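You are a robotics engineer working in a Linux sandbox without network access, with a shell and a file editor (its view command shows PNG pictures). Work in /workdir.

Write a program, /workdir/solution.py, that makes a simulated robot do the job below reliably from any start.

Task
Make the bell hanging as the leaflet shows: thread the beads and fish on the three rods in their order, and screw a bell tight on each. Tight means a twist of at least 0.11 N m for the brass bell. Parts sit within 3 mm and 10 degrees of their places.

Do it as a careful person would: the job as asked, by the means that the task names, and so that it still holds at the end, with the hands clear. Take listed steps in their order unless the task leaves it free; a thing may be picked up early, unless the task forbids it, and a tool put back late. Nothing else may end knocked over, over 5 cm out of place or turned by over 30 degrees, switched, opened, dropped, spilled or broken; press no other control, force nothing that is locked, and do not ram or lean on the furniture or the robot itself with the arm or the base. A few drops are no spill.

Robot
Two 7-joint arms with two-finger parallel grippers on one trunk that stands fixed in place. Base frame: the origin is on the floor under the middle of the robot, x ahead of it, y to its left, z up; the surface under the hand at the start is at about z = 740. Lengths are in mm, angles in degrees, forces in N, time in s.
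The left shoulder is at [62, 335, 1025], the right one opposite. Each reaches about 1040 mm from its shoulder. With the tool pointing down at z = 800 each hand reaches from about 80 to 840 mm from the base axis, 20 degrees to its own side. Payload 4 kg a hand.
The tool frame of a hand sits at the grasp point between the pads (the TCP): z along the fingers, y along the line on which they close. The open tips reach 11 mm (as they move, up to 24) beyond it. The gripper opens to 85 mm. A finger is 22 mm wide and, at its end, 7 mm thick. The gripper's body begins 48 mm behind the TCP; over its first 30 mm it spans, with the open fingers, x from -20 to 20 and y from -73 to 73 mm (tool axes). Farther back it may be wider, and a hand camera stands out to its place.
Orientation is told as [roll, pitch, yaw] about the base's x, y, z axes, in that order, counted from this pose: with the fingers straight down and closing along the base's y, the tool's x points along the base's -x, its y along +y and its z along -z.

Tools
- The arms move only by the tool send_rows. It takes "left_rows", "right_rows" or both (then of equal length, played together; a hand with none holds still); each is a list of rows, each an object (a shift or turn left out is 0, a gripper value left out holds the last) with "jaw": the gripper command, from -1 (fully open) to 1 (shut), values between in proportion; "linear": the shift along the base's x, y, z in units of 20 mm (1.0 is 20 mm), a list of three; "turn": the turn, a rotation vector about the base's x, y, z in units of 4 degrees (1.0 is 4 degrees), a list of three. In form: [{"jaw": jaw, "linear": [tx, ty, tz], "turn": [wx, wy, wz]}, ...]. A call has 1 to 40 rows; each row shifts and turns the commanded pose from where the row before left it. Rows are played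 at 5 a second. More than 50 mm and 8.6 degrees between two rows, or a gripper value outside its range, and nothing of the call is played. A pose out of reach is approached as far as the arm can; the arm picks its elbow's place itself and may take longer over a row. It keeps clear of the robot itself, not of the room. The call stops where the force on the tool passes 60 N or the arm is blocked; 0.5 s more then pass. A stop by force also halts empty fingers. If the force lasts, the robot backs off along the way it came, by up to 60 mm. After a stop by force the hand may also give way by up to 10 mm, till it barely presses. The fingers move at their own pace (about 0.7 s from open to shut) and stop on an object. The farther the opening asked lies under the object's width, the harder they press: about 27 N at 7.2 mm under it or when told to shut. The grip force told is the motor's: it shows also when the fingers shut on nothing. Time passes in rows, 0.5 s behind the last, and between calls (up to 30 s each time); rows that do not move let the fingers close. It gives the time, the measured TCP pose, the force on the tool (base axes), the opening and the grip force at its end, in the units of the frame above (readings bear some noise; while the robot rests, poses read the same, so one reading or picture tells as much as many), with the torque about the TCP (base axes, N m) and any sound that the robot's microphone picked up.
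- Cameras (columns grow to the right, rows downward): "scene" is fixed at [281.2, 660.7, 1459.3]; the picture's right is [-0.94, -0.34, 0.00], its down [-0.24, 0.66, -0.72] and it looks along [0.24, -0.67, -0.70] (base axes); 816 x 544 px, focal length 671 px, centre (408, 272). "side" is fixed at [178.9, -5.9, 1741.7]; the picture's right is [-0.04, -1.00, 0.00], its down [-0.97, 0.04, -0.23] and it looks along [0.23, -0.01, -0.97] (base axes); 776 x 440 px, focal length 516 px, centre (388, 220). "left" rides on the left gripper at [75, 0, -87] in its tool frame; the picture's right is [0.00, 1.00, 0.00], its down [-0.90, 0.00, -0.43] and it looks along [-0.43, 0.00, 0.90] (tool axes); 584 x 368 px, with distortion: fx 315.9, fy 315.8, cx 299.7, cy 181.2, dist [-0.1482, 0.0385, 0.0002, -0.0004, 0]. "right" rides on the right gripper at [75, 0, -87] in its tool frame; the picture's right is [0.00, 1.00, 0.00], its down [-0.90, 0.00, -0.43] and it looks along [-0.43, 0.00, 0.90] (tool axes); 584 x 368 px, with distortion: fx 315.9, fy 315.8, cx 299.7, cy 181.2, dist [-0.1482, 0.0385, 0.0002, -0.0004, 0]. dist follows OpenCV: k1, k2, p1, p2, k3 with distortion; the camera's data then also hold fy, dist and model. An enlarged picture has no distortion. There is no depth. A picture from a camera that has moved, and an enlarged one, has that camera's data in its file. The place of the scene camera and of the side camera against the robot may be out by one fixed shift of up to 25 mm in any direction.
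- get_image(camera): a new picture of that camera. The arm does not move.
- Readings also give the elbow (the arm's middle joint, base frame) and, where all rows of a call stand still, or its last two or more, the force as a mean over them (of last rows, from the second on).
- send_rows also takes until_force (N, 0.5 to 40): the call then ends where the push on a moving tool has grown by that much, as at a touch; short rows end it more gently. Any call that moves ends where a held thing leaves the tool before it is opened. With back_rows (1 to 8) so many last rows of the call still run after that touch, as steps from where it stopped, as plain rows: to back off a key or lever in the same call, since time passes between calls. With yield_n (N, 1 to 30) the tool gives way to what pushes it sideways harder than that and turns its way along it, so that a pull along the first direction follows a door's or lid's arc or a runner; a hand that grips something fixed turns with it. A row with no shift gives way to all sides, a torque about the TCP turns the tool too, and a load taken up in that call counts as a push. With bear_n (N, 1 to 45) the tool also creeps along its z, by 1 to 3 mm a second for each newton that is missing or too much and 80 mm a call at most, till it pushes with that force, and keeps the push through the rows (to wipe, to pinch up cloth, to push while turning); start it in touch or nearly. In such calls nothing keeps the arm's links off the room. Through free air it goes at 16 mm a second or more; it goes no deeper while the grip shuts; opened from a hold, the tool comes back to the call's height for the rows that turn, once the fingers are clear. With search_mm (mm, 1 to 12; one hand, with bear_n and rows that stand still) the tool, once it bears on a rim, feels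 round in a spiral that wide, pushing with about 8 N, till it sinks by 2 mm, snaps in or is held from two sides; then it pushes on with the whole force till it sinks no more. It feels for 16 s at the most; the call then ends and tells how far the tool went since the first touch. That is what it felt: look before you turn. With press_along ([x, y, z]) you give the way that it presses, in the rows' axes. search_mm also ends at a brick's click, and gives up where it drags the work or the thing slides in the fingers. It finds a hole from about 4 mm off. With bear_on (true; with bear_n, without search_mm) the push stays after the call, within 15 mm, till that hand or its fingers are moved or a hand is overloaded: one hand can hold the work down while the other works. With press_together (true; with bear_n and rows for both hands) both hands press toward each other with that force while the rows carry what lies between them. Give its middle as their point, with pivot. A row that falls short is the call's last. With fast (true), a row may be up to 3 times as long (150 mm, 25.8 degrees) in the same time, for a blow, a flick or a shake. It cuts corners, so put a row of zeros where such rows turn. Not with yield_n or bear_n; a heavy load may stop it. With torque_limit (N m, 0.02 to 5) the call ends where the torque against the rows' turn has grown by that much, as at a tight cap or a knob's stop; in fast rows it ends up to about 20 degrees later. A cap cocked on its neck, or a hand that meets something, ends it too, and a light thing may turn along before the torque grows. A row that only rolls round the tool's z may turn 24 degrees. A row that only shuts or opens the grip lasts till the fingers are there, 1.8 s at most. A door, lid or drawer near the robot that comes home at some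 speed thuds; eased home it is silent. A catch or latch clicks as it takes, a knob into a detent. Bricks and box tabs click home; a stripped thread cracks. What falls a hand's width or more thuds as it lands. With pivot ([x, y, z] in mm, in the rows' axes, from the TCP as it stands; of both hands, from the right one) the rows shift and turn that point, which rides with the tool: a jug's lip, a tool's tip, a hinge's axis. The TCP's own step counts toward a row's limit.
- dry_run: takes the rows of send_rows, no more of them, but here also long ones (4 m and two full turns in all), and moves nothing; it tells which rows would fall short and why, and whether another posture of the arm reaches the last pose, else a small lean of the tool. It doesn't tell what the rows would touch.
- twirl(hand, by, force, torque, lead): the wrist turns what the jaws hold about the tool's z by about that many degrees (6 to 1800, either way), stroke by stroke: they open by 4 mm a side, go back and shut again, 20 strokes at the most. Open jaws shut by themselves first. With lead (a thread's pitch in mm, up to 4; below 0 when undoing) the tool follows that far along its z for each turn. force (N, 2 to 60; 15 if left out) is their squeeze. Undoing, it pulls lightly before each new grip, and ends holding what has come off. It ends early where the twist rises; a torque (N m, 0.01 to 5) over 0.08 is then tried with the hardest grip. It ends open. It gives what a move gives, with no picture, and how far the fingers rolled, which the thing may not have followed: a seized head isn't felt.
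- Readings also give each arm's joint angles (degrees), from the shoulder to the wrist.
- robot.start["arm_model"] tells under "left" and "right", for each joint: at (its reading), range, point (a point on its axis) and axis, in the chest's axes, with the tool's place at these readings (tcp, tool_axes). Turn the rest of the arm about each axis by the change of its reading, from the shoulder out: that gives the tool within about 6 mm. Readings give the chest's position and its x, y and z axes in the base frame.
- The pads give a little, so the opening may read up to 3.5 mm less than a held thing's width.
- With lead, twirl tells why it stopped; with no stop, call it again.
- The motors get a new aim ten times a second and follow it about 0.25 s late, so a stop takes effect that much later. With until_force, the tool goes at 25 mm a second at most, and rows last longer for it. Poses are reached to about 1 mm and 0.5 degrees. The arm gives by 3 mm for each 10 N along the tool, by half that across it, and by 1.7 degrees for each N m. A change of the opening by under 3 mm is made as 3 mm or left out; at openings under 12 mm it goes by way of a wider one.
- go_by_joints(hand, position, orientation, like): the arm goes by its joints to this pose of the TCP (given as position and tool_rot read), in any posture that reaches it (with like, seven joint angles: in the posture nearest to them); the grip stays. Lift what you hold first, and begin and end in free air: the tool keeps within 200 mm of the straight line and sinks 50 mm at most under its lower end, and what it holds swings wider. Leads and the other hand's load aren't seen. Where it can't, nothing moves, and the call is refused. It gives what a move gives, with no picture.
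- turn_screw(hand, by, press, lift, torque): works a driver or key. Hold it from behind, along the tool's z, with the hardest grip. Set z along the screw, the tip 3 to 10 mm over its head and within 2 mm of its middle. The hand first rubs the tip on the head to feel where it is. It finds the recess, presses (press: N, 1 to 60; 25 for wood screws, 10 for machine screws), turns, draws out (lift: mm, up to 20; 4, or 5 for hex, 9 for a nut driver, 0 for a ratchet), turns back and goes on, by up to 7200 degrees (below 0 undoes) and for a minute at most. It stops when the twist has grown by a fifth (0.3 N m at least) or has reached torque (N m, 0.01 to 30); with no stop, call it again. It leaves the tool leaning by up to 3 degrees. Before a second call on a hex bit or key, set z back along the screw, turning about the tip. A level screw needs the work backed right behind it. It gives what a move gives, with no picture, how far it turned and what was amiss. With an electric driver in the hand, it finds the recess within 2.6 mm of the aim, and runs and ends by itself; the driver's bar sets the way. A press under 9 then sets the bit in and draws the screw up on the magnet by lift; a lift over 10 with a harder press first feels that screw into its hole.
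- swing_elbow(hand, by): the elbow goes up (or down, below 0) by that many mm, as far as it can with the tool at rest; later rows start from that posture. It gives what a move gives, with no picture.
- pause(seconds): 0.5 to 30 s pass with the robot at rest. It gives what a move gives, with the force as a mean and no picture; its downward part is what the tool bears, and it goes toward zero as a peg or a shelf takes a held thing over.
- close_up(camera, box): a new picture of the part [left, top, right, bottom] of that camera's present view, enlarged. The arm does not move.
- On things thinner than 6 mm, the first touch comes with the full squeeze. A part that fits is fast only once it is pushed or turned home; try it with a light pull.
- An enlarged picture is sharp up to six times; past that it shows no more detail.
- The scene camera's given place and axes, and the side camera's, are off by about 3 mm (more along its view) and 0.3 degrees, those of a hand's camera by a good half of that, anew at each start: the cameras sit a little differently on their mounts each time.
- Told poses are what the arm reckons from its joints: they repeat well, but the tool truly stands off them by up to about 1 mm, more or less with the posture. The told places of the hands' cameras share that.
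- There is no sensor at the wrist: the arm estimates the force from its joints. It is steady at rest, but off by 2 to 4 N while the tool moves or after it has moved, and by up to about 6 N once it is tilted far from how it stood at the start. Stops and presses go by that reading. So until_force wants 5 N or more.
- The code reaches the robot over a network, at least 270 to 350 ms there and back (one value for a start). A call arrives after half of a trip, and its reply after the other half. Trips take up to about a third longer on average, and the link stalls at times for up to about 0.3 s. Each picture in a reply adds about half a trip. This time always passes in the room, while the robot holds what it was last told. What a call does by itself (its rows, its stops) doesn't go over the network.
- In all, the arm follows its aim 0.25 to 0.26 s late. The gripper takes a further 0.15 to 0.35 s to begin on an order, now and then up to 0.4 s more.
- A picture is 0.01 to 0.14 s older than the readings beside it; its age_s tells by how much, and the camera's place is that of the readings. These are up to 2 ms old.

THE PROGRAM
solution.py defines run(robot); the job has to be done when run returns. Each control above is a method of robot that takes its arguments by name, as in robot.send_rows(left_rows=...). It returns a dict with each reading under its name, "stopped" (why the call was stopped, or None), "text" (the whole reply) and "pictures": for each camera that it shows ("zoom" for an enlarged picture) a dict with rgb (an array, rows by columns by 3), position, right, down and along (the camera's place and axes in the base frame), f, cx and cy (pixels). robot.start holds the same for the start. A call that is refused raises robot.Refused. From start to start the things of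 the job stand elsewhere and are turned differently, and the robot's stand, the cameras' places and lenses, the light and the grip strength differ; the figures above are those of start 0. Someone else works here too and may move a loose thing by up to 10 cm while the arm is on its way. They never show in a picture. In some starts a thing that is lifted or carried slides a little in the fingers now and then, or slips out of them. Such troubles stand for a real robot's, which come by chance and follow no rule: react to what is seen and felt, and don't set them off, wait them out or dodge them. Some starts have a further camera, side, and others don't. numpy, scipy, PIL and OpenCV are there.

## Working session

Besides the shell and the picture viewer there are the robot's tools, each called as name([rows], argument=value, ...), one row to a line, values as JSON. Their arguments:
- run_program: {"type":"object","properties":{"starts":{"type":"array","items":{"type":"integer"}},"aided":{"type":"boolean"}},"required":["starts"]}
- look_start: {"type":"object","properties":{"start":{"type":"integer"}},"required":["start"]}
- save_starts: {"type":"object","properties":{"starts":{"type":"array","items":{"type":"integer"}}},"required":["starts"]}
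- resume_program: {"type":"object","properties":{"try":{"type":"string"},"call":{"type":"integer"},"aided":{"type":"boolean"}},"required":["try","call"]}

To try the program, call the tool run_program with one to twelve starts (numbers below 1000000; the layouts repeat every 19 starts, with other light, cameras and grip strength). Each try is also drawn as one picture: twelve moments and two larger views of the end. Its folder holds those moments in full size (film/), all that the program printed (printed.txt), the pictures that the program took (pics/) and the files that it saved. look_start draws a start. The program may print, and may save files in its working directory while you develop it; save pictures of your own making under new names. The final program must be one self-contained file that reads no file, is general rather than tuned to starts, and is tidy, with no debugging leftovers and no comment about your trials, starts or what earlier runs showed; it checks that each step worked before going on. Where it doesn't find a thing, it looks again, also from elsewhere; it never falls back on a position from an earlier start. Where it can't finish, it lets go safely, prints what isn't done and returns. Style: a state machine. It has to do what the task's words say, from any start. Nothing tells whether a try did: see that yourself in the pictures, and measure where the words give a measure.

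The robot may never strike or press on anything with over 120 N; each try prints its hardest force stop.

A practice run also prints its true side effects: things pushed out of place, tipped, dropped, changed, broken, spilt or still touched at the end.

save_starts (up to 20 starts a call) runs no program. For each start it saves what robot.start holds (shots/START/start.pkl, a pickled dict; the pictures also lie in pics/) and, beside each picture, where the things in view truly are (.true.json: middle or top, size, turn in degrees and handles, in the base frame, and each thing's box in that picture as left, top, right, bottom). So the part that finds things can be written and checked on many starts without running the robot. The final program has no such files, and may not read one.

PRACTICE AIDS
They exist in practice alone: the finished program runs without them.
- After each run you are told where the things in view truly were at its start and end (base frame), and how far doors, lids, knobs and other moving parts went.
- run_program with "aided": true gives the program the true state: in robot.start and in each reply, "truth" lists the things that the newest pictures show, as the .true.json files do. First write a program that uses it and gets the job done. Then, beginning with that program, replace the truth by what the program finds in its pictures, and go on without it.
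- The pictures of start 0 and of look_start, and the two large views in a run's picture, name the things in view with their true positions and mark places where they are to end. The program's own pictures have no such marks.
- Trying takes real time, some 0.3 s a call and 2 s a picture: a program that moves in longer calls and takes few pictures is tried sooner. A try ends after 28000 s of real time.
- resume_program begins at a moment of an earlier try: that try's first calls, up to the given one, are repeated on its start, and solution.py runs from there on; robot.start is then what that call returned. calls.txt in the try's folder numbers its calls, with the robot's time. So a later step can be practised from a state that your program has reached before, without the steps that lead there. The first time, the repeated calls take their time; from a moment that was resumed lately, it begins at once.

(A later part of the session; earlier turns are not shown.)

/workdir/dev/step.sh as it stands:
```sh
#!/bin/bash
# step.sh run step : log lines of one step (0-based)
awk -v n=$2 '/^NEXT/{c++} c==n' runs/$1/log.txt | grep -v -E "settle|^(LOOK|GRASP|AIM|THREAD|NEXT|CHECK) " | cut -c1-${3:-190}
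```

```bash
cd /workdir; for s in 48 65 58; do echo == $s; grep -A1 "stop twirl" runs/018_start$s/log.txt | grep -v "^--" | sed -e "s/the twist at the wrist rose to the torque asked for/TORQUE/" -e "s/'fingers rolled'/r/" -e "s/TRUTH twirl.*('han'/ bar/" | paste - - | cut -c10-170 | head -14; done; dev/step.sh 018_start58 13 200 | head -24
```

```text
== 48
twirl #558 None [550.1 251.1 878.1] [ 1.5  0.6 -1.2] {r: 380.0, 'strokes': 4} 	     bar, [550.0, 160.0, 825.0], -90.0, 0)]
twirl #560 None [550.2 251.9 878.3] [ 0.6  1.1 -1.7] {r: 380.0, 'strokes': 4} 	     bar, [550.0, 161.0, 825.0], -90.0, 0)]
twirl #562 None [551.  252.8 877. ] [-0.1  0.1 -1.6] {r: 380.0, 'strokes': 4} 	     bar, [550.0, 162.0, 825.0], -90.0, 0)]
twirl #564 TORQUE [551.2 252.2 876.5] [ 0.3  0.3 -1.8] {r: 307.0, 'strokes': 5} 	     bar, [550.0, 161.0, 825.0], -90.0, 0)]
twirl #604 None [550.9  73.1 877.5] [-0.6  0.5 -1.6] {r: 380.0, 'strokes': 4} 	     bar, [550.0, 162.0, 825.0], -90.0, 0)]
twirl #606 None [551.1  72.7 877.1] [-0.1  0.9 -0.2] {r: 380.0, 'strokes': 4} 	     bar, [550.0, 161.0, 825.0], -90.0, 0)]
twirl #608 None [550.5  73.3 876.7] [-0.2  1.3 -1.8] {r: 380.0, 'strokes': 4} 	     bar, [550.0, 162.0, 825.0], -90.0, 0)]
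twirl #610 TORQUE [550.1  72.8 876. ] [ 0.   1.2 -2.1] {r: 311.0, 'strokes': 5} 	     bar, [550.0, 162.0, 825.0], -90.0, 0)]
twirl #671 None [551.  163.5 924.2] [-0.8  1.2 -1.3] {r: 380.0, 'strokes': 4} 	     bar, [550.0, 162.0, 825.0], -90.0, 0)]
twirl #673 None [550.4 163.  923.4] [ 0.5  1.5 -1.7] {r: 380.0, 'strokes': 4} 	     bar, [550.0, 162.0, 825.0], -90.0, 0)]
twirl #675 None [550.6 163.  923.5] [-0.2  1.1 -1.8] {r: 380.0, 'strokes': 4} 	     bar, [550.0, 162.0, 825.0], -90.0, 0)]
twirl #677 TORQUE [550.5 162.6 922.4] [-0.5  0.4 -3.2] {r: 320.0, 'strokes': 5} 	     bar, [550.0, 162.0, 825.0], -90.0, 0)]
twirl #763 TORQUE [549.  162.6 921.3] [-0.4  0.7  1.3] {r: 2.0, 'strokes': 2} 	     bar, [550.0, 162.0, 825.0], -90.0, 0)]
== 65
twirl #473 None [500.9 100.6 879. ] [-1.2  0.6  0.3] {r: 380.0, 'strokes': 3} 	     bar, [500.0, 12.0, 825.0], -90.0, 0)]
twirl #475 None [508.1  92.3 873.6] [-1.2  1.2  1.1] {r: 380.0, 'strokes': 4} 	     bar, [505.0, 3.0, 825.0], -94.0, 0)]
twirl #477 None [510.5  92.6 877.8] [-0.1 -0.6  1.5] {r: 380.0, 'strokes': 3} 	     bar, [504.0, -1.0, 825.0], -94.0, 0)]
twirl #480 None [511.7  88.1 875. ] [-0.7 -0.1  1.2] {r: 380.0, 'strokes': 4} 	     bar, [506.0, -2.0, 825.0], -97.0, 0)]
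twirl #482 TORQUE [509.1  95.5 875.8] [-2.1  1.1  1.4] {r: 72.0, 'strokes': 3} 	     bar, [507.0, 7.0, 825.0], -96.0, 0)]
twirl #523 None [498.2 -82.3 877.8] [-1.1 -1.2  1.3] {r: 380.0, 'strokes': 3} 	     bar, [507.0, 8.0, 825.0], -96.0, 0)]
twirl #525 None [497.4 -82.5 877.7] [-0.3  0.   0.9] {r: 380.0, 'strokes': 4} 	     bar, [507.0, 7.0, 825.0], -96.0, 0)]
twirl #527 None [497.9 -82.6 876.7] [-1.  -1.4  1.4] {r: 380.0, 'strokes': 3} 	     bar, [507.0, 7.0, 825.0], -96.0, 0)]
twirl #529 TORQUE [497.8 -83.5 877.1] [-0.2  0.3  0.7] {r: 302.0, 'strokes': 4} 	     bar, [506.0, 7.0, 825.0], -96.0, 0)]
twirl #592 None [507.7   6.2 924. ] [-1.6  1.   1.6] {r: 380.0, 'strokes': 3} 	     bar, [507.0, 6.0, 825.0], -96.0, 0)]
twirl #594 None [507.3   8.7 909.2] [-1.4 -1.3  1.4] {r: 380.0, 'strokes': 4} 	     bar, [507.0, 9.0, 825.0], -96.0, 0)]
twirl #596 None [507.2   7.  922.6] [-0.4 -0.1  1.4] {r: 380.0, 'strokes': 3} 	     bar, [507.0, 9.0, 825.0], -96.0, 0)]
twirl #598 TORQUE [507.4   5.6 913.4] [-1.7 -0.8  2. ] {r: 347.0, 'strokes': 5} 	     bar, [507.0, 6.0, 825.0], -96.0, 0)]
twirl #750 TORQUE [506.5   3.2 919.9] [-2.8 -1.8  1. ] {r: 2.0, 'strokes': 2} 	     bar, [507.0, 3.0, 825.0], -96.0, 0)]
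== 58
twirl #471 None [700.9 101.8 878.1] [2.  0.6 0.3] {r: 380.0, 'strokes': 4} 	     bar, [700.0, 11.0, 825.0], -90.0, 0)]
twirl #473 None [700.9 103.  878.5] [1.2 0.6 1.2] {r: 380.0, 'strokes': 4} 	     bar, [700.0, 13.0, 825.0], -90.0, 0)]
twirl #475 None [700.7 103.2 876.6] [1.5 0.8 1.8] {r: 380.0, 'strokes': 4} 	     bar, [700.0, 13.0, 825.0], -90.0, 0)]
twirl #477 TORQUE [700.9 101.5 876.1] [0.9 0.7 2.1] {r: 292.0, 'strokes': 5} 	     bar, [700.0, 12.0, 825.0], -90.0, 0)]
twirl #521 None [700.1 -77.9 878.8] [1.7 0.2 0.7] {r: 380.0, 'strokes': 3} 	     bar, [700.0, 12.0, 825.0], -90.0, 0)]
twirl #523 None [707.4 -82.3 877.1] [ 2.4 -0.1 -0.6] {r: 380.0, 'strokes': 4} 	     bar, [704.0, 7.0, 825.0], -87.0, 0)]
twirl #525 None [707.3 -83.5 877.6] [ 1.6 -0.7  0. ] {r: 380.0, 'strokes': 3} 	     bar, [704.0, 5.0, 825.0], -88.0, 0)]
twirl #528 TORQUE [708.2 -86.5 872.7] [ 3.5 -0.7  0.3] {r: 302.0, 'strokes': 4} 	     bar, [704.0, 3.0, 825.0], -87.0, 0)]
CHOOSE #530 t=1292 ('bell', 'middle')
    bell [ 553.9 -238.3  769.4] tilt 2 yaw 6 sh 0.64  -> right middle cost 2.1 lean 9 yaw 111 slant 10 w 33+11 cpu 2.2
    bell [ 554.9 -239.   769.6] tilt 2 yaw -6 sh 0.79 | true d=[ 0.9 -0.   1.6] yaw -177.0 tilt 0 -> right middle cost 2.2 lean 11 yaw 114 slant 10 w 33+11 cpu 6.7
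    fit v114 bell [ 554.4 -239.   768.9] tilt 1 yaw -6 sh 0.77 moved [-0.5  0.1 -0.7] | true d=[0.4 0.  0.9] yaw -177.0 tilt 0
    hold v116 gap 32.3 held [-1.9 -0.1 24. ] d [-0.4 -0.1  0.4] dturn [-0.5  0.1 -0.2] slant 10 sh 0.81 | true d=[ 0.3 -0.   1.5] yaw -98.0 tilt 1
    rod middle [701.5  13.1 893.9] d [ 1.2  0.8 -0.1]
    descent ok depth 6.6 lat(tool) [0.1 0.4] F [ 1.4  0.6 -0.5]
    stop send_rows #555 None [699.3  12.  946.3] [2.  0.5 1. ] {'heard': 'thud'} .0, 1.0]]
heard: thud
    stop send_rows #556 None [699.2  11.7 947.2] [2.3 0.1 1.2] {'heard': 'thud'} .0, 1.0]]
heard: thud
    fit v117 bell [702.7  13.3 908.2] tilt 0 yaw -88 sh 0.13 moved [ 0.5  0.3 -0.8] 
    NOT SEEN middle 5 v117
    fit v118 bell [702.8  13.  908.4] tilt 0 yaw -88 sh 0.12 moved [ 0.5  0.1 -0.6] 
    NOT SEEN middle 5 v118
    fit v119 bell [703.1  12.5 908.3] tilt 0 yaw -87 sh 0.15 moved [ 0.9 -0.3 -0.7] 
    NOT SEEN middle 5 v119
    !! check -> SEARCH
SEARCH #563 t=1349 ('bell', 'middle')
    loose 0 []
    !! search -> CHOOSE
CHOOSE #573 t=1378 ('bell', 'middle')
    !! choose -> SEARCH
SEARCH #573 t=1378 ('bell', 'middle')
```

```bash
cd /workdir; ls; ls runs | tail -30; wc -l src/*; cat dev/build.sh
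```

```text
dev
pics
runs
shots
solution.py
src
start0
view
008_start0
009_start0
010_start22
010_start27
011_start124
011_start144
011_start164
011_start20
011_start206
011_start226
011_start246
011_start40
011_start61
011_start81
012_start0
013_start39
013_start41
013_start43
013_start48
013_start50
013_start54
014_start54
015_start54
016_start54
018_start48
018_start54
018_start58
018_start59
018_start61
018_start65
  110 src/p0_head.py
  150 src/p1_shapes.py
  236 src/p2_vision.py
  251 src/p3_find.py
  231 src/p3b_bench.py
  253 src/p4_arm.py
  242 src/p5_plan.py
  466 src/p6_job.py
 1939 total
#!/bin/bash
# build.sh [dev]: concatenates src into solution.py
cd /workdir
python - "$1" <<'P'
import sys,glob
files=sorted(glob.glob('src/p*.py'))
s="\n\n\n".join(open(f).read().strip("\n") for f in files)+"\n"
if sys.argv[1]=='dev': s+=open('dev/wrap.py').read()
open('solution.py','w').write(s)
compile(s,'solution.py','exec')
print(files,len(s.splitlines()),'lines')
P
```

```bash
cd /workdir; cat src/p6_job.py
```

```text
# ---------------------------------------------------------------- the job

STEPS = [("red bead", "left"), ("yellow bead", "middle"), ("red bead", "right"),
         ("green fish", "left"), ("orange fish", "middle"), ("green fish", "right"),
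         ("yellow bead", "left"), ("white bead", "middle"), ("yellow bead", "right"),
         ("blue fish", "middle"), ("red bead", "middle"),
         ("bell", "left"), ("bell", "right"), ("bell", "middle")]
OVERVIEWS = [(380, 40, 5), (450, 150, 15), (330, -60, -5), (450, 0, 25)]       # x, y, pitch
SURVEYS = [[(-150, -100), (60, -100), (60, -300), (-150, -300), (-150, 100), (60, 100), (60, 300), (-150, 300)],
           [(-260, 0), (-50, 0), (150, 0), (150, 220), (100, 440), (-100, 440), (-50, 220), (-260, 220),
            (-260, -220), (-50, -220), (-100, -440), (100, -440), (150, -220)]]  # from the bar's middle
LOOKS = [(0, -8), (0, 5), (30, -8), (180, -8), (0, 20), (30, 5), (-30, 15), (0, 35)]    # yaw, pitch
NUDGES = [(0, 0), (0, 0), (-1.3, 0), (1.3, 0), (0, 1.2), (0, -1.2), (-2.4, 0), (2.4, 0)]   # tool x, y
TIGHT = 0.22                # N m
MOST_SKEW = 5.0             # of a fish on its rod, before it is turned straight
MOST_VISITS = 12            # of one state within one step


class State(Enum):
    READY = auto()
    FIND_BAR = auto()
    CALIBRATE = auto()
    SURVEY = auto()
    CHOOSE = auto()
    SEARCH = auto()
    LOOK = auto()
    GRASP = auto()
    SET_DOWN = auto()
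    AIM = auto()
    THREAD = auto()
    CHECK = auto()
    TIGHTEN = auto()
    INSPECT = auto()
    STRAIGHTEN = auto()
    NEXT = auto()
    RECOVER = auto()
    FINISH = auto()
    DONE = auto()


# Where the job goes on, with an empty hand, after a move of that state has failed; else at CHOOSE.
TAKE_UP = {State.READY: State.READY, State.FIND_BAR: State.FIND_BAR, State.CALIBRATE: State.READY,
           State.SURVEY: State.SURVEY, State.THREAD: State.CHECK, State.CHECK: State.CHECK,
           State.TIGHTEN: State.TIGHTEN, State.INSPECT: State.INSPECT, State.STRAIGHTEN: State.INSPECT}


class Job:
    """The state machine: each state is the method of its name, and returns the state that follows."""

    def __init__(self, robot):
        self.robot = robot
        self.arms = [Arm(robot, side) for side in ("left", "right")]
        self.todo, self.slack, self.visits, self.failed = list(STEPS), [], Counter(), None
        self.bench, self.planner = None, None
        self.grip, self.hold, self.shunned = None, None, []
        self.tip, self.release, self.lost_at = None, None, None

    @property
    def kind(self):
        return self.todo[0][0]

    @property
    def rod(self):
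        return self.todo[0][1]

    def run(self):
        state = State.READY
        while state is not State.DONE:
            self.visits[state] += 1
            if self.visits[state] > MOST_VISITS:
                state = State.FINISH
            try:
                state = getattr(self, state.name.lower())()
            except (Dropped, Blocked, self.robot.Refused) as trouble:
                if state is State.FINISH:
                    break
                self.failed = self.failed if state is State.RECOVER else state
                state = self.after_drop() if isinstance(trouble, Dropped) and self.hold else State.RECOVER
        self.report()

    def report(self):
        for kind, rod in self.todo:
            print(f"Not done: the {kind} on the {rod} rod.")
        for rod in self.slack:
            print(f"Not done: the bell on the {rod} rod is not tight.")
        for rod, _, skew in self.bench.skews() if self.bench else ():
            if abs(skew) > 10:
                print(f"Not done: a fish on the {rod} rod stands {abs(skew):.0f} degrees askew.")

    # ------------------------------------------------------------ helpers

    def terrain(self):
        return Terrain(self.bench) if self.bench else None

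    def use(self, arm):
        """Makes this the working arm, with the other one out of its way."""
        if arm is not self.arm:
            self.arm.park(self.terrain())
            self.arm = arm
        return arm

    def visit(self, arm, poses):
        """Takes the arm to the first of the poses that it reaches; tells whether there was one."""
        terrain = self.terrain()
        for pose in poses:
            pose = terrain.raised_clear(pose, arm.points())
            if np.isfinite(arm.joints.strain(pose)):
                try:
                    self.use(arm).fly(pose, terrain)
                    return True
                except OutOfReach:
                    continue
        return False

    def views_over(self, places, turned=0.0):
        """Pictures from above of the places on the table, as far as an arm gets there."""
        views = []
        for place in places:
            point = np.r_[place[:2], MAT_Z]
            for arm in sorted(self.arms, key=lambda arm: -arm.sign * point[1] - 120 * (arm is self.arm)):
                if self.visit(arm, (arm.pose_to_see(point, 350, tool_turn((yaw + more) * arm.sign, pitch), (0, -11))
                                    for more in (turned, 0) for yaw, pitch in LOOKS)):
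                    views.append(arm.picture(point, 150))
                    break
        return views

    def let_go(self):
        """Opens the hand and lifts it clear."""
        arm, opening = self.arm, self.hold.opening
        self.hold, arm.load = None, np.zeros((0, 3))
        arm.set_gap(opening)
        arm.line(arm.joints.within_reach(arm.aim.shifted(15 * Z)), 8)

    def measure_hold(self):
        """Looks how the part sits in the hand; tells whether it showed."""
        def fitted(pose, doubt):
            return Part(self.grip.part.kind, view.tool @ pose).fitted([view], doubt, axes=view.tool.R)

        arm, shape, held = self.arm, self.hold.shape, self.hold.held
        view = arm.picture(arm.pose.to_base(held.p), max(shape.radius + 8, 32))
        part = fitted(held, (1.5, 0.8, 1.5, 1, 8, 1))
        if part.share < 0.6 or shape is FISH:
            slid = (Pose(held.p + [x, 0, z], turn(Y, tilt) @ held.R)
                    for x, z, tilt in product((-4, 0, 4), (0, 4, 8), (-24, -10, 0, 10, 24)))
            part = max(part, *(fitted(pose, (3, 0.8, 3, 2, 12, 2)) for pose in slid), key=lambda part: part.merit)
        if arm.gap < self.hold.width - 6:
            raise Dropped
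        if part.share > 0.3:
            self.hold = replace(self.hold, held=view.tool.inverse() @ part.pose)
            arm.load = self.hold.held.to_base(shape.points)
        return part.share > 0.3

    def put_on_rod(self):
        """Counts the part as threaded, until it is checked."""
        shape = KINDS[self.kind][0]
        seat = self.bench.seat(self.rod, shape).shifted(BELL_SEAT * Z * (shape is BELL))
        self.bench.stacks[self.rod].append(Part(self.kind, seat))

    def after_drop(self):
        self.hold, self.arm.load = None, np.zeros((0, 3))
        self.lost_at, self.arm.aim = self.arm.pose.p, self.arm.pose
        if self.failed is State.THREAD:
            self.put_on_rod()
            return State.CHECK
        return State.SEARCH

    def askew(self):
        """The fish that are to be turned straight."""
        return [fish for fish in self.bench.skews() if abs(fish[2]) > MOST_SKEW]

    # ------------------------------------------------------------ states: getting to know the table

    def ready(self):
        for arm in self.arms:
            arm.go_home()
            arm.park(None)
        return State.FIND_BAR

    def find_bar(self):
        """Looks for the bar over the whole table: at first, and when it is no longer at its place."""
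        x, y, pitch = OVERVIEWS[(self.visits[State.FIND_BAR] - 1) % len(OVERVIEWS)]
        self.arm.fly(Pose(np.array([x, y * self.arm.sign, 1110.0]), tool_turn(0, pitch)), self.terrain())
        bar = find_bar(self.arm.picture())
        if bar is None:
            return State.FIND_BAR
        if self.bench and self.bench.leaflet:
            self.bench.move_bar(bar)
            return State.AIM if self.hold else State.CHOOSE
        self.bench = Bench(bar)
        self.planner = Planner(self.bench, self.arms)
        return State.CALIBRATE

    def calibrate(self):
        for arm in self.arms:
            point, views = self.bench.bar.p + 20 * Z, []
            for yaw, distance in ((10, 360), (100, 290), (190, 360), (280, 290), (10, 250)):
                if self.visit(arm, (arm.pose_to_see(point, distance, tool_turn(yaw * arm.sign, pitch), (0, -8))
                                    for pitch in (0, -15, 15, -30, 30))):
                    views.append(arm.picture(point, 105))
            if len(views) < 2:
                return State.FIND_BAR
            bar, mount, share = calibrate(self.bench.bar, arm.mount, views)
            if share < 0.45:
                return State.FIND_BAR
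            self.bench.bar, arm.mount = levelled(bar, BAR_Z), mount
        return State.SURVEY

    def survey(self):
        middle = self.bench.bar.p
        views = self.views_over([middle[:2] + offset for offset in SURVEYS[0]], 60 * (self.visits[State.SURVEY] - 1))
        if self.visit(self.arm, [Pose(np.array([middle[0] - back, middle[1], 1050.0]), tool_turn(0, 28))
                                 for back in (30, 80, 130)]):
            views.append(self.arm.picture())
        if not self.bench.find_fixtures(views):
            return State.SURVEY
        self.bench.update(views[:-1])
        return State.CHOOSE

    def search(self):
        """Looks for a part that has gone: round where it was lost, then over the whole table."""
        self.arm.set_gap(85)
        if self.lost_at is not None:
            rounds, self.lost_at = [[self.lost_at - 55 * Y, self.lost_at + 55 * Y]], None
        else:
            rounds = [[self.bench.bar.p[:2] + offset] for offset in SURVEYS[self.visits[State.SEARCH] % 2]]
        for places in rounds:
            self.bench.update(self.views_over(places, 70 * (self.visits[State.SEARCH] // 2 % 4)))
            if sum(part.kind == self.kind for part in self.bench.loose) >= sum(k == self.kind for k, _ in self.todo):
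                break
        return State.CHOOSE

    # ------------------------------------------------------------ states: taking a part

    def choose(self):
        """Picks the part to take next: one for the rod, or else a neighbour that is in its way."""
        parts = sorted((part for part in self.bench.loose if part.kind == self.kind),
                       key=lambda part: (part.failures, np.linalg.norm(part.pose.p - self.bench.rod_tip(self.rod))))
        if not parts:
            return State.SEARCH
        grips = []
        for part in parts:
            grips += filter(None, [self.planner.grip(part, self.rod, self.arm, self.shunned)])
            if grips and grips[-1].cost < 4:
                break
        if not grips and self.visits[State.SEARCH]:
            neighbours = [other for other in self.bench.loose if other not in parts
                          and any(np.linalg.norm(other.pose.p - part.pose.p) < 80 for part in parts)]
            grips += filter(None, (self.planner.grip(part, None, self.arm, self.shunned) for part in neighbours))
        if not grips:
            self.shunned, self.lost_at = [], parts[self.visits[State.SEARCH] % len(parts)].pose.p
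            return State.SEARCH
        self.grip = min(grips, key=lambda grip: grip.cost + 6 * grip.part.failures)
        return State.LOOK

    def look(self):
        """Measures the part and its surroundings from two places, and plans the grip anew."""
        arm, part, tool = self.use(self.grip.arm), self.grip.part, self.grip.tool
        point, yaw, views = part.pose.p, tool.lean_and_yaw()[1], []
        arm.set_gap(85)
        turns = [tool_turn(yaw), tool.R, *(tool_turn(other * arm.sign, pitch) for other, pitch in LOOKS)]
        if self.visit(arm, (arm.pose_to_see(point, 260, R, (14, -16)) for R in turns)):
            views += [arm.picture(point, 115), arm.picture(point, 42)]
        if self.visit(arm, (tool.backed(back) for back in (76, 55))):
            views.append(arm.picture(point, 42))
        self.bench.update(views)
        part = next((other for other in self.bench.loose if other.kind == part.kind and other.overlaps(part)), None)
        if part is None:
            self.lost_at = point
            return State.CHOOSE if any(other.kind == self.kind for other in self.bench.loose) else State.SEARCH
        self.grip = self.planner.grip(part, self.grip.rod, arm, self.shunned)
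        return State.GRASP if self.grip else State.CHOOSE

    def grasp(self):
        arm, part, hold = self.use(self.grip.arm), self.grip.part, self.grip.hold
        self.shunned.append((arm, self.grip.tool))
        arm.set_gap(hold.opening)
        arm.fly(self.grip.tool.backed(35), self.terrain())
        seen = part.fitted([arm.picture(part.pose.p, 42)], (2, 2, 0.5, 2, 2, 3))
        if seen.share < 0.35 or np.linalg.norm(seen.pose.p - part.pose.p) > 3:
            self.shunned.pop()
            return State.LOOK
        tool = self.grip.tool.shifted(0.7 * (seen.pose.p - part.pose.p) * [1, 1, 0])
        arm.line(tool.backed(30))
        arm.line(tool, 4, until_force=10)
        if np.linalg.norm(arm.pose.p - tool.p) < 3.5:
            arm.set_gap(0)
        if not -4.5 < arm.gap - hold.width < 3:
            part.failures += 1
            arm.set_gap(hold.opening)
            arm.line(tool.backed(35), 10)
            return State.LOOK
        self.shunned.pop()
        self.bench.loose.remove(part)
        self.hold, arm.load = hold, hold.held.to_base(hold.shape.points)
        arm.line(arm.aim.shifted(12 * Z), 6)
        return State.AIM if self.grip.rod else State.SET_DOWN

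    def set_down(self):
        """Stands the part on a free spot of the mat, to take it in another way or with the other arm."""
        arm, kind, terrain = self.arm, self.grip.part.kind, self.terrain()
        self.measure_hold()
        pose = self.planner.setting_down(arm, kind, self.hold, self.grip.rod, terrain)
        if pose is None:
            self.hold = self.grip.hold
            pose = self.grip.tool.shifted(Z) @ self.hold.held
        tool = self.hold.tool_for(pose)
        arm.fly(tool.shifted(15 * Z), terrain)
        arm.line(tool, 2, until_force=7)
        self.bench.loose.append(Part(kind, pose, failures=self.grip.part.failures))
        self.let_go()
        return State.CHOOSE

    # ------------------------------------------------------------ states: putting it on its rod

    def aim(self):
        """Holds the part beside the rod's tip and measures both from that one place."""
        arm, terrain = self.arm, self.terrain()
        pose = self.planner.threading(arm, self.hold, self.rod, terrain)[0] if self.hold.threadable() else None
        tip = self.bench.rod_tip(self.rod)
        if pose is None or not self.visit(arm, [self.hold.hover(pose, tip)]):
            return State.SET_DOWN
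        view = arm.picture((arm.pose.to_base(self.hold.held.p) + tip) / 2, 48)
        if not self.measure_hold():
            return State.SET_DOWN
        view.hide(arm.pose.to_base(arm.load), 1.5)
        self.tip = self.bench.sight_tip(self.rod, view)
        if self.tip is None:
            return State.AIM if self.visits[State.AIM] % 2 else State.FIND_BAR
        self.release = self.planner.threading(arm, self.hold, self.rod, self.terrain())[0]
        return State.THREAD if self.release and self.hold.threadable() else State.SET_DOWN

    def thread(self):
        arm, hold = self.arm, self.hold
        touching = hold.tool_for(Pose(self.tip + hold.shape.half_height * Z, self.release.R))
        nudge = NUDGES[(self.visits[State.THREAD] - 1) % len(NUDGES)]
        touching = touching.shifted(touching.R[:, :2] @ nudge * [1, 1, 0])
        way = self.bench.rod_tip(self.rod)[2] + hold.shape.half_height - self.release.p[2]
        arm.line(arm.joints.within_reach(touching.at_height(arm.aim.p[2])), 15)
        arm.settle(touching.shifted(4 * Z))
        end = arm.aim.at_height(touching.p[2] - way - 1.0 * (hold.shape is BELL))
        stopped = arm.line(end.at_height(max(end.p[2], touching.p[2] - 8)), 1.5, until_force=8)
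        if stopped and touching.p[2] - arm.pose.p[2] < (2.5 if hold.shape is BELL else 4.5):
            arm.line(arm.aim.at_height(touching.p[2] + 8), 4)
            return State.AIM
        if not stopped and hold.shape is not BELL:
            arm.line(end, 4, until_force=10)
        self.put_on_rod()
        self.let_go()
        return State.CHECK

    def check(self):
        """Looks whether the part sits at its place on the rod; if it does not show, also from other sides."""
        arm, bench, stack = self.arm, self.bench, self.bench.stacks[self.rod]
        seat, yaw = stack[-1].pose.p, arm.pose.lean_and_yaw()[1]
        arm.line(arm.joints.within_reach(arm.aim.at_height(max(arm.aim.p[2], bench.rod_tip(self.rod)[2] + 30))))
        for turned in (0, 70, -70):
            turns = [turn(Z, turned) @ arm.aim.R, tool_turn(yaw + turned),
                     *(tool_turn((other + turned) * arm.sign, pitch) for other, pitch in LOOKS)]
            self.visit(arm, (arm.pose_to_see(seat, 190, R, (0, -3)) for R in turns))
            view, bar = arm.picture(seat, 48), bench.bar
            bench.move_bar(levelled(bench.sight_bar(view, [self.rod]), BAR_Z))
            if bench.sight_part(self.rod, len(stack) - 1, view):
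                if stack[-1].shape is BELL:
                    self.slack = [self.rod]
                    return State.TIGHTEN
                return State.STRAIGHTEN if stack[-1].shape is FISH and self.askew() else State.NEXT
            bench.move_bar(bar)
        stack.pop()
        self.lost_at = seat
        return State.SEARCH

    def tighten(self):
        """Screws a slack bell down until the wrist feels the torque."""
        rod = self.slack[0]
        stack = self.bench.stacks[rod]
        seat = self.bench.seat(rod, BELL, len(stack) - 1)
        arm, tool = self.planner.twirling(stack[-1], self.arm)
        self.use(arm).set_gap(BELL.width + 12)
        arm.fly(tool.backed(30), self.terrain())
        arm.settle(tool.backed(20))
        if arm.line(arm.aim.backed(-20), 3, until_force=8):
            raise Blocked("the hand met something over the bell")
        for turns in range(1, 8):
            stopped = arm.twirl(380, TIGHT)
            if stopped:
                break
            arm.line(tool.shifted(-min(turns * THREAD_PITCH, BELL_SEAT) * Z))
        arm.set_gap(BELL.width + 12)
        arm.line(arm.joints.within_reach(arm.aim.shifted(35 * Z)), 8)
        if stopped and "torque asked for" in stopped:
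            stack[-1].pose = seat
            self.slack.pop(0)
        if self.slack:
            return State.TIGHTEN
        return State.INSPECT if len(self.todo) == 1 else State.NEXT

    def inspect(self):
        """Looks over the hanging from the front, for fish that stand askew and bells that stand high."""
        bench, middle = self.bench, self.bench.bar.p + 55 * Z
        yaw = (0, 20, -20)[(self.visits[State.INSPECT] - 1) % 3]
        if not any(self.visit(arm, (arm.pose_to_see(middle, 290, tool_turn(yaw * arm.sign, pitch), (0, -10))
                                    for pitch in (30, 20, 10)))
                   for arm in sorted(self.arms, key=lambda arm: arm is not self.arm)):
            raise OutOfReach("no arm gets in front of the hanging")
        self.arm.set_gap(85)
        bench.move_bar(levelled(bench.sight_bar(self.arm.picture(middle, 95), RODS), BAR_Z))
        all_seen = True
        for rod, stack in bench.stacks.items():
            for place, part in enumerate(stack):
                if part.shape is not BEAD:
                    all_seen &= bench.sight_part(rod, place, self.arm.picture(part.pose.p, 48))
                rise = part.pose.p[2] - bench.seat(rod, part.shape, place).p[2]
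                if rise > 2 and rod not in self.slack and self.visits[State.INSPECT] == 1:
                    self.slack.append(rod)
        if self.askew() and self.visits[State.STRAIGHTEN] < 6:
            return State.STRAIGHTEN
        if self.slack:
            return State.TIGHTEN
        return State.NEXT if all_seen or self.visits[State.INSPECT] >= 3 else State.INSPECT

    def straighten(self):
        """Pushes a fish on its rod in line with the bar, with both finger tips as a straightedge."""
        rod, place, skew = self.askew()[0]
        stack = self.bench.stacks[rod]
        pose = stack[place].pose @ Pose(0 * Z, turn(Z, np.clip(-skew, -40, 40)))
        arm, before, touching = self.planner.straightening(rod, pose, self.arm)
        self.use(arm).set_gap(STRAIGHTEDGE)
        arm.fly(before, self.terrain())
        if stack[-1].shape is BELL and rod not in self.slack:
            self.slack.append(rod)
        deeper = 0.4 * self.visits[State.STRAIGHTEN] * unit(touching.p - before.p)
        arm.line(touching.shifted(deeper), 2, until_force=8)
        stack[place].pose = pose
        arm.line(before, 8)
        return State.INSPECT

    def next(self):
        self.todo.pop(0)
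        self.visits.clear()
        self.shunned, self.lost_at = [], None
        return State.CHOOSE if self.todo else State.FINISH

    # ------------------------------------------------------------ states: mishaps and the end

    def recover(self):
        """Backs off after a move that failed, and takes the step up again."""
        arm = self.arm
        arm.aim = arm.pose
        if not self.hold:
            arm.set_gap(arm.gap + 12)
        arm.line(arm.joints.within_reach(arm.aim.shifted(40 * Z)), 10)
        if self.hold:
            return State.AIM if self.grip.rod else State.SET_DOWN
        return TAKE_UP.get(self.failed, State.CHOOSE)

    def finish(self):
        if self.hold:
            self.grip.rod = None
            self.set_down()
        self.arm.park(self.terrain())
        return State.DONE


def run(robot):
    Job(robot).run()
```

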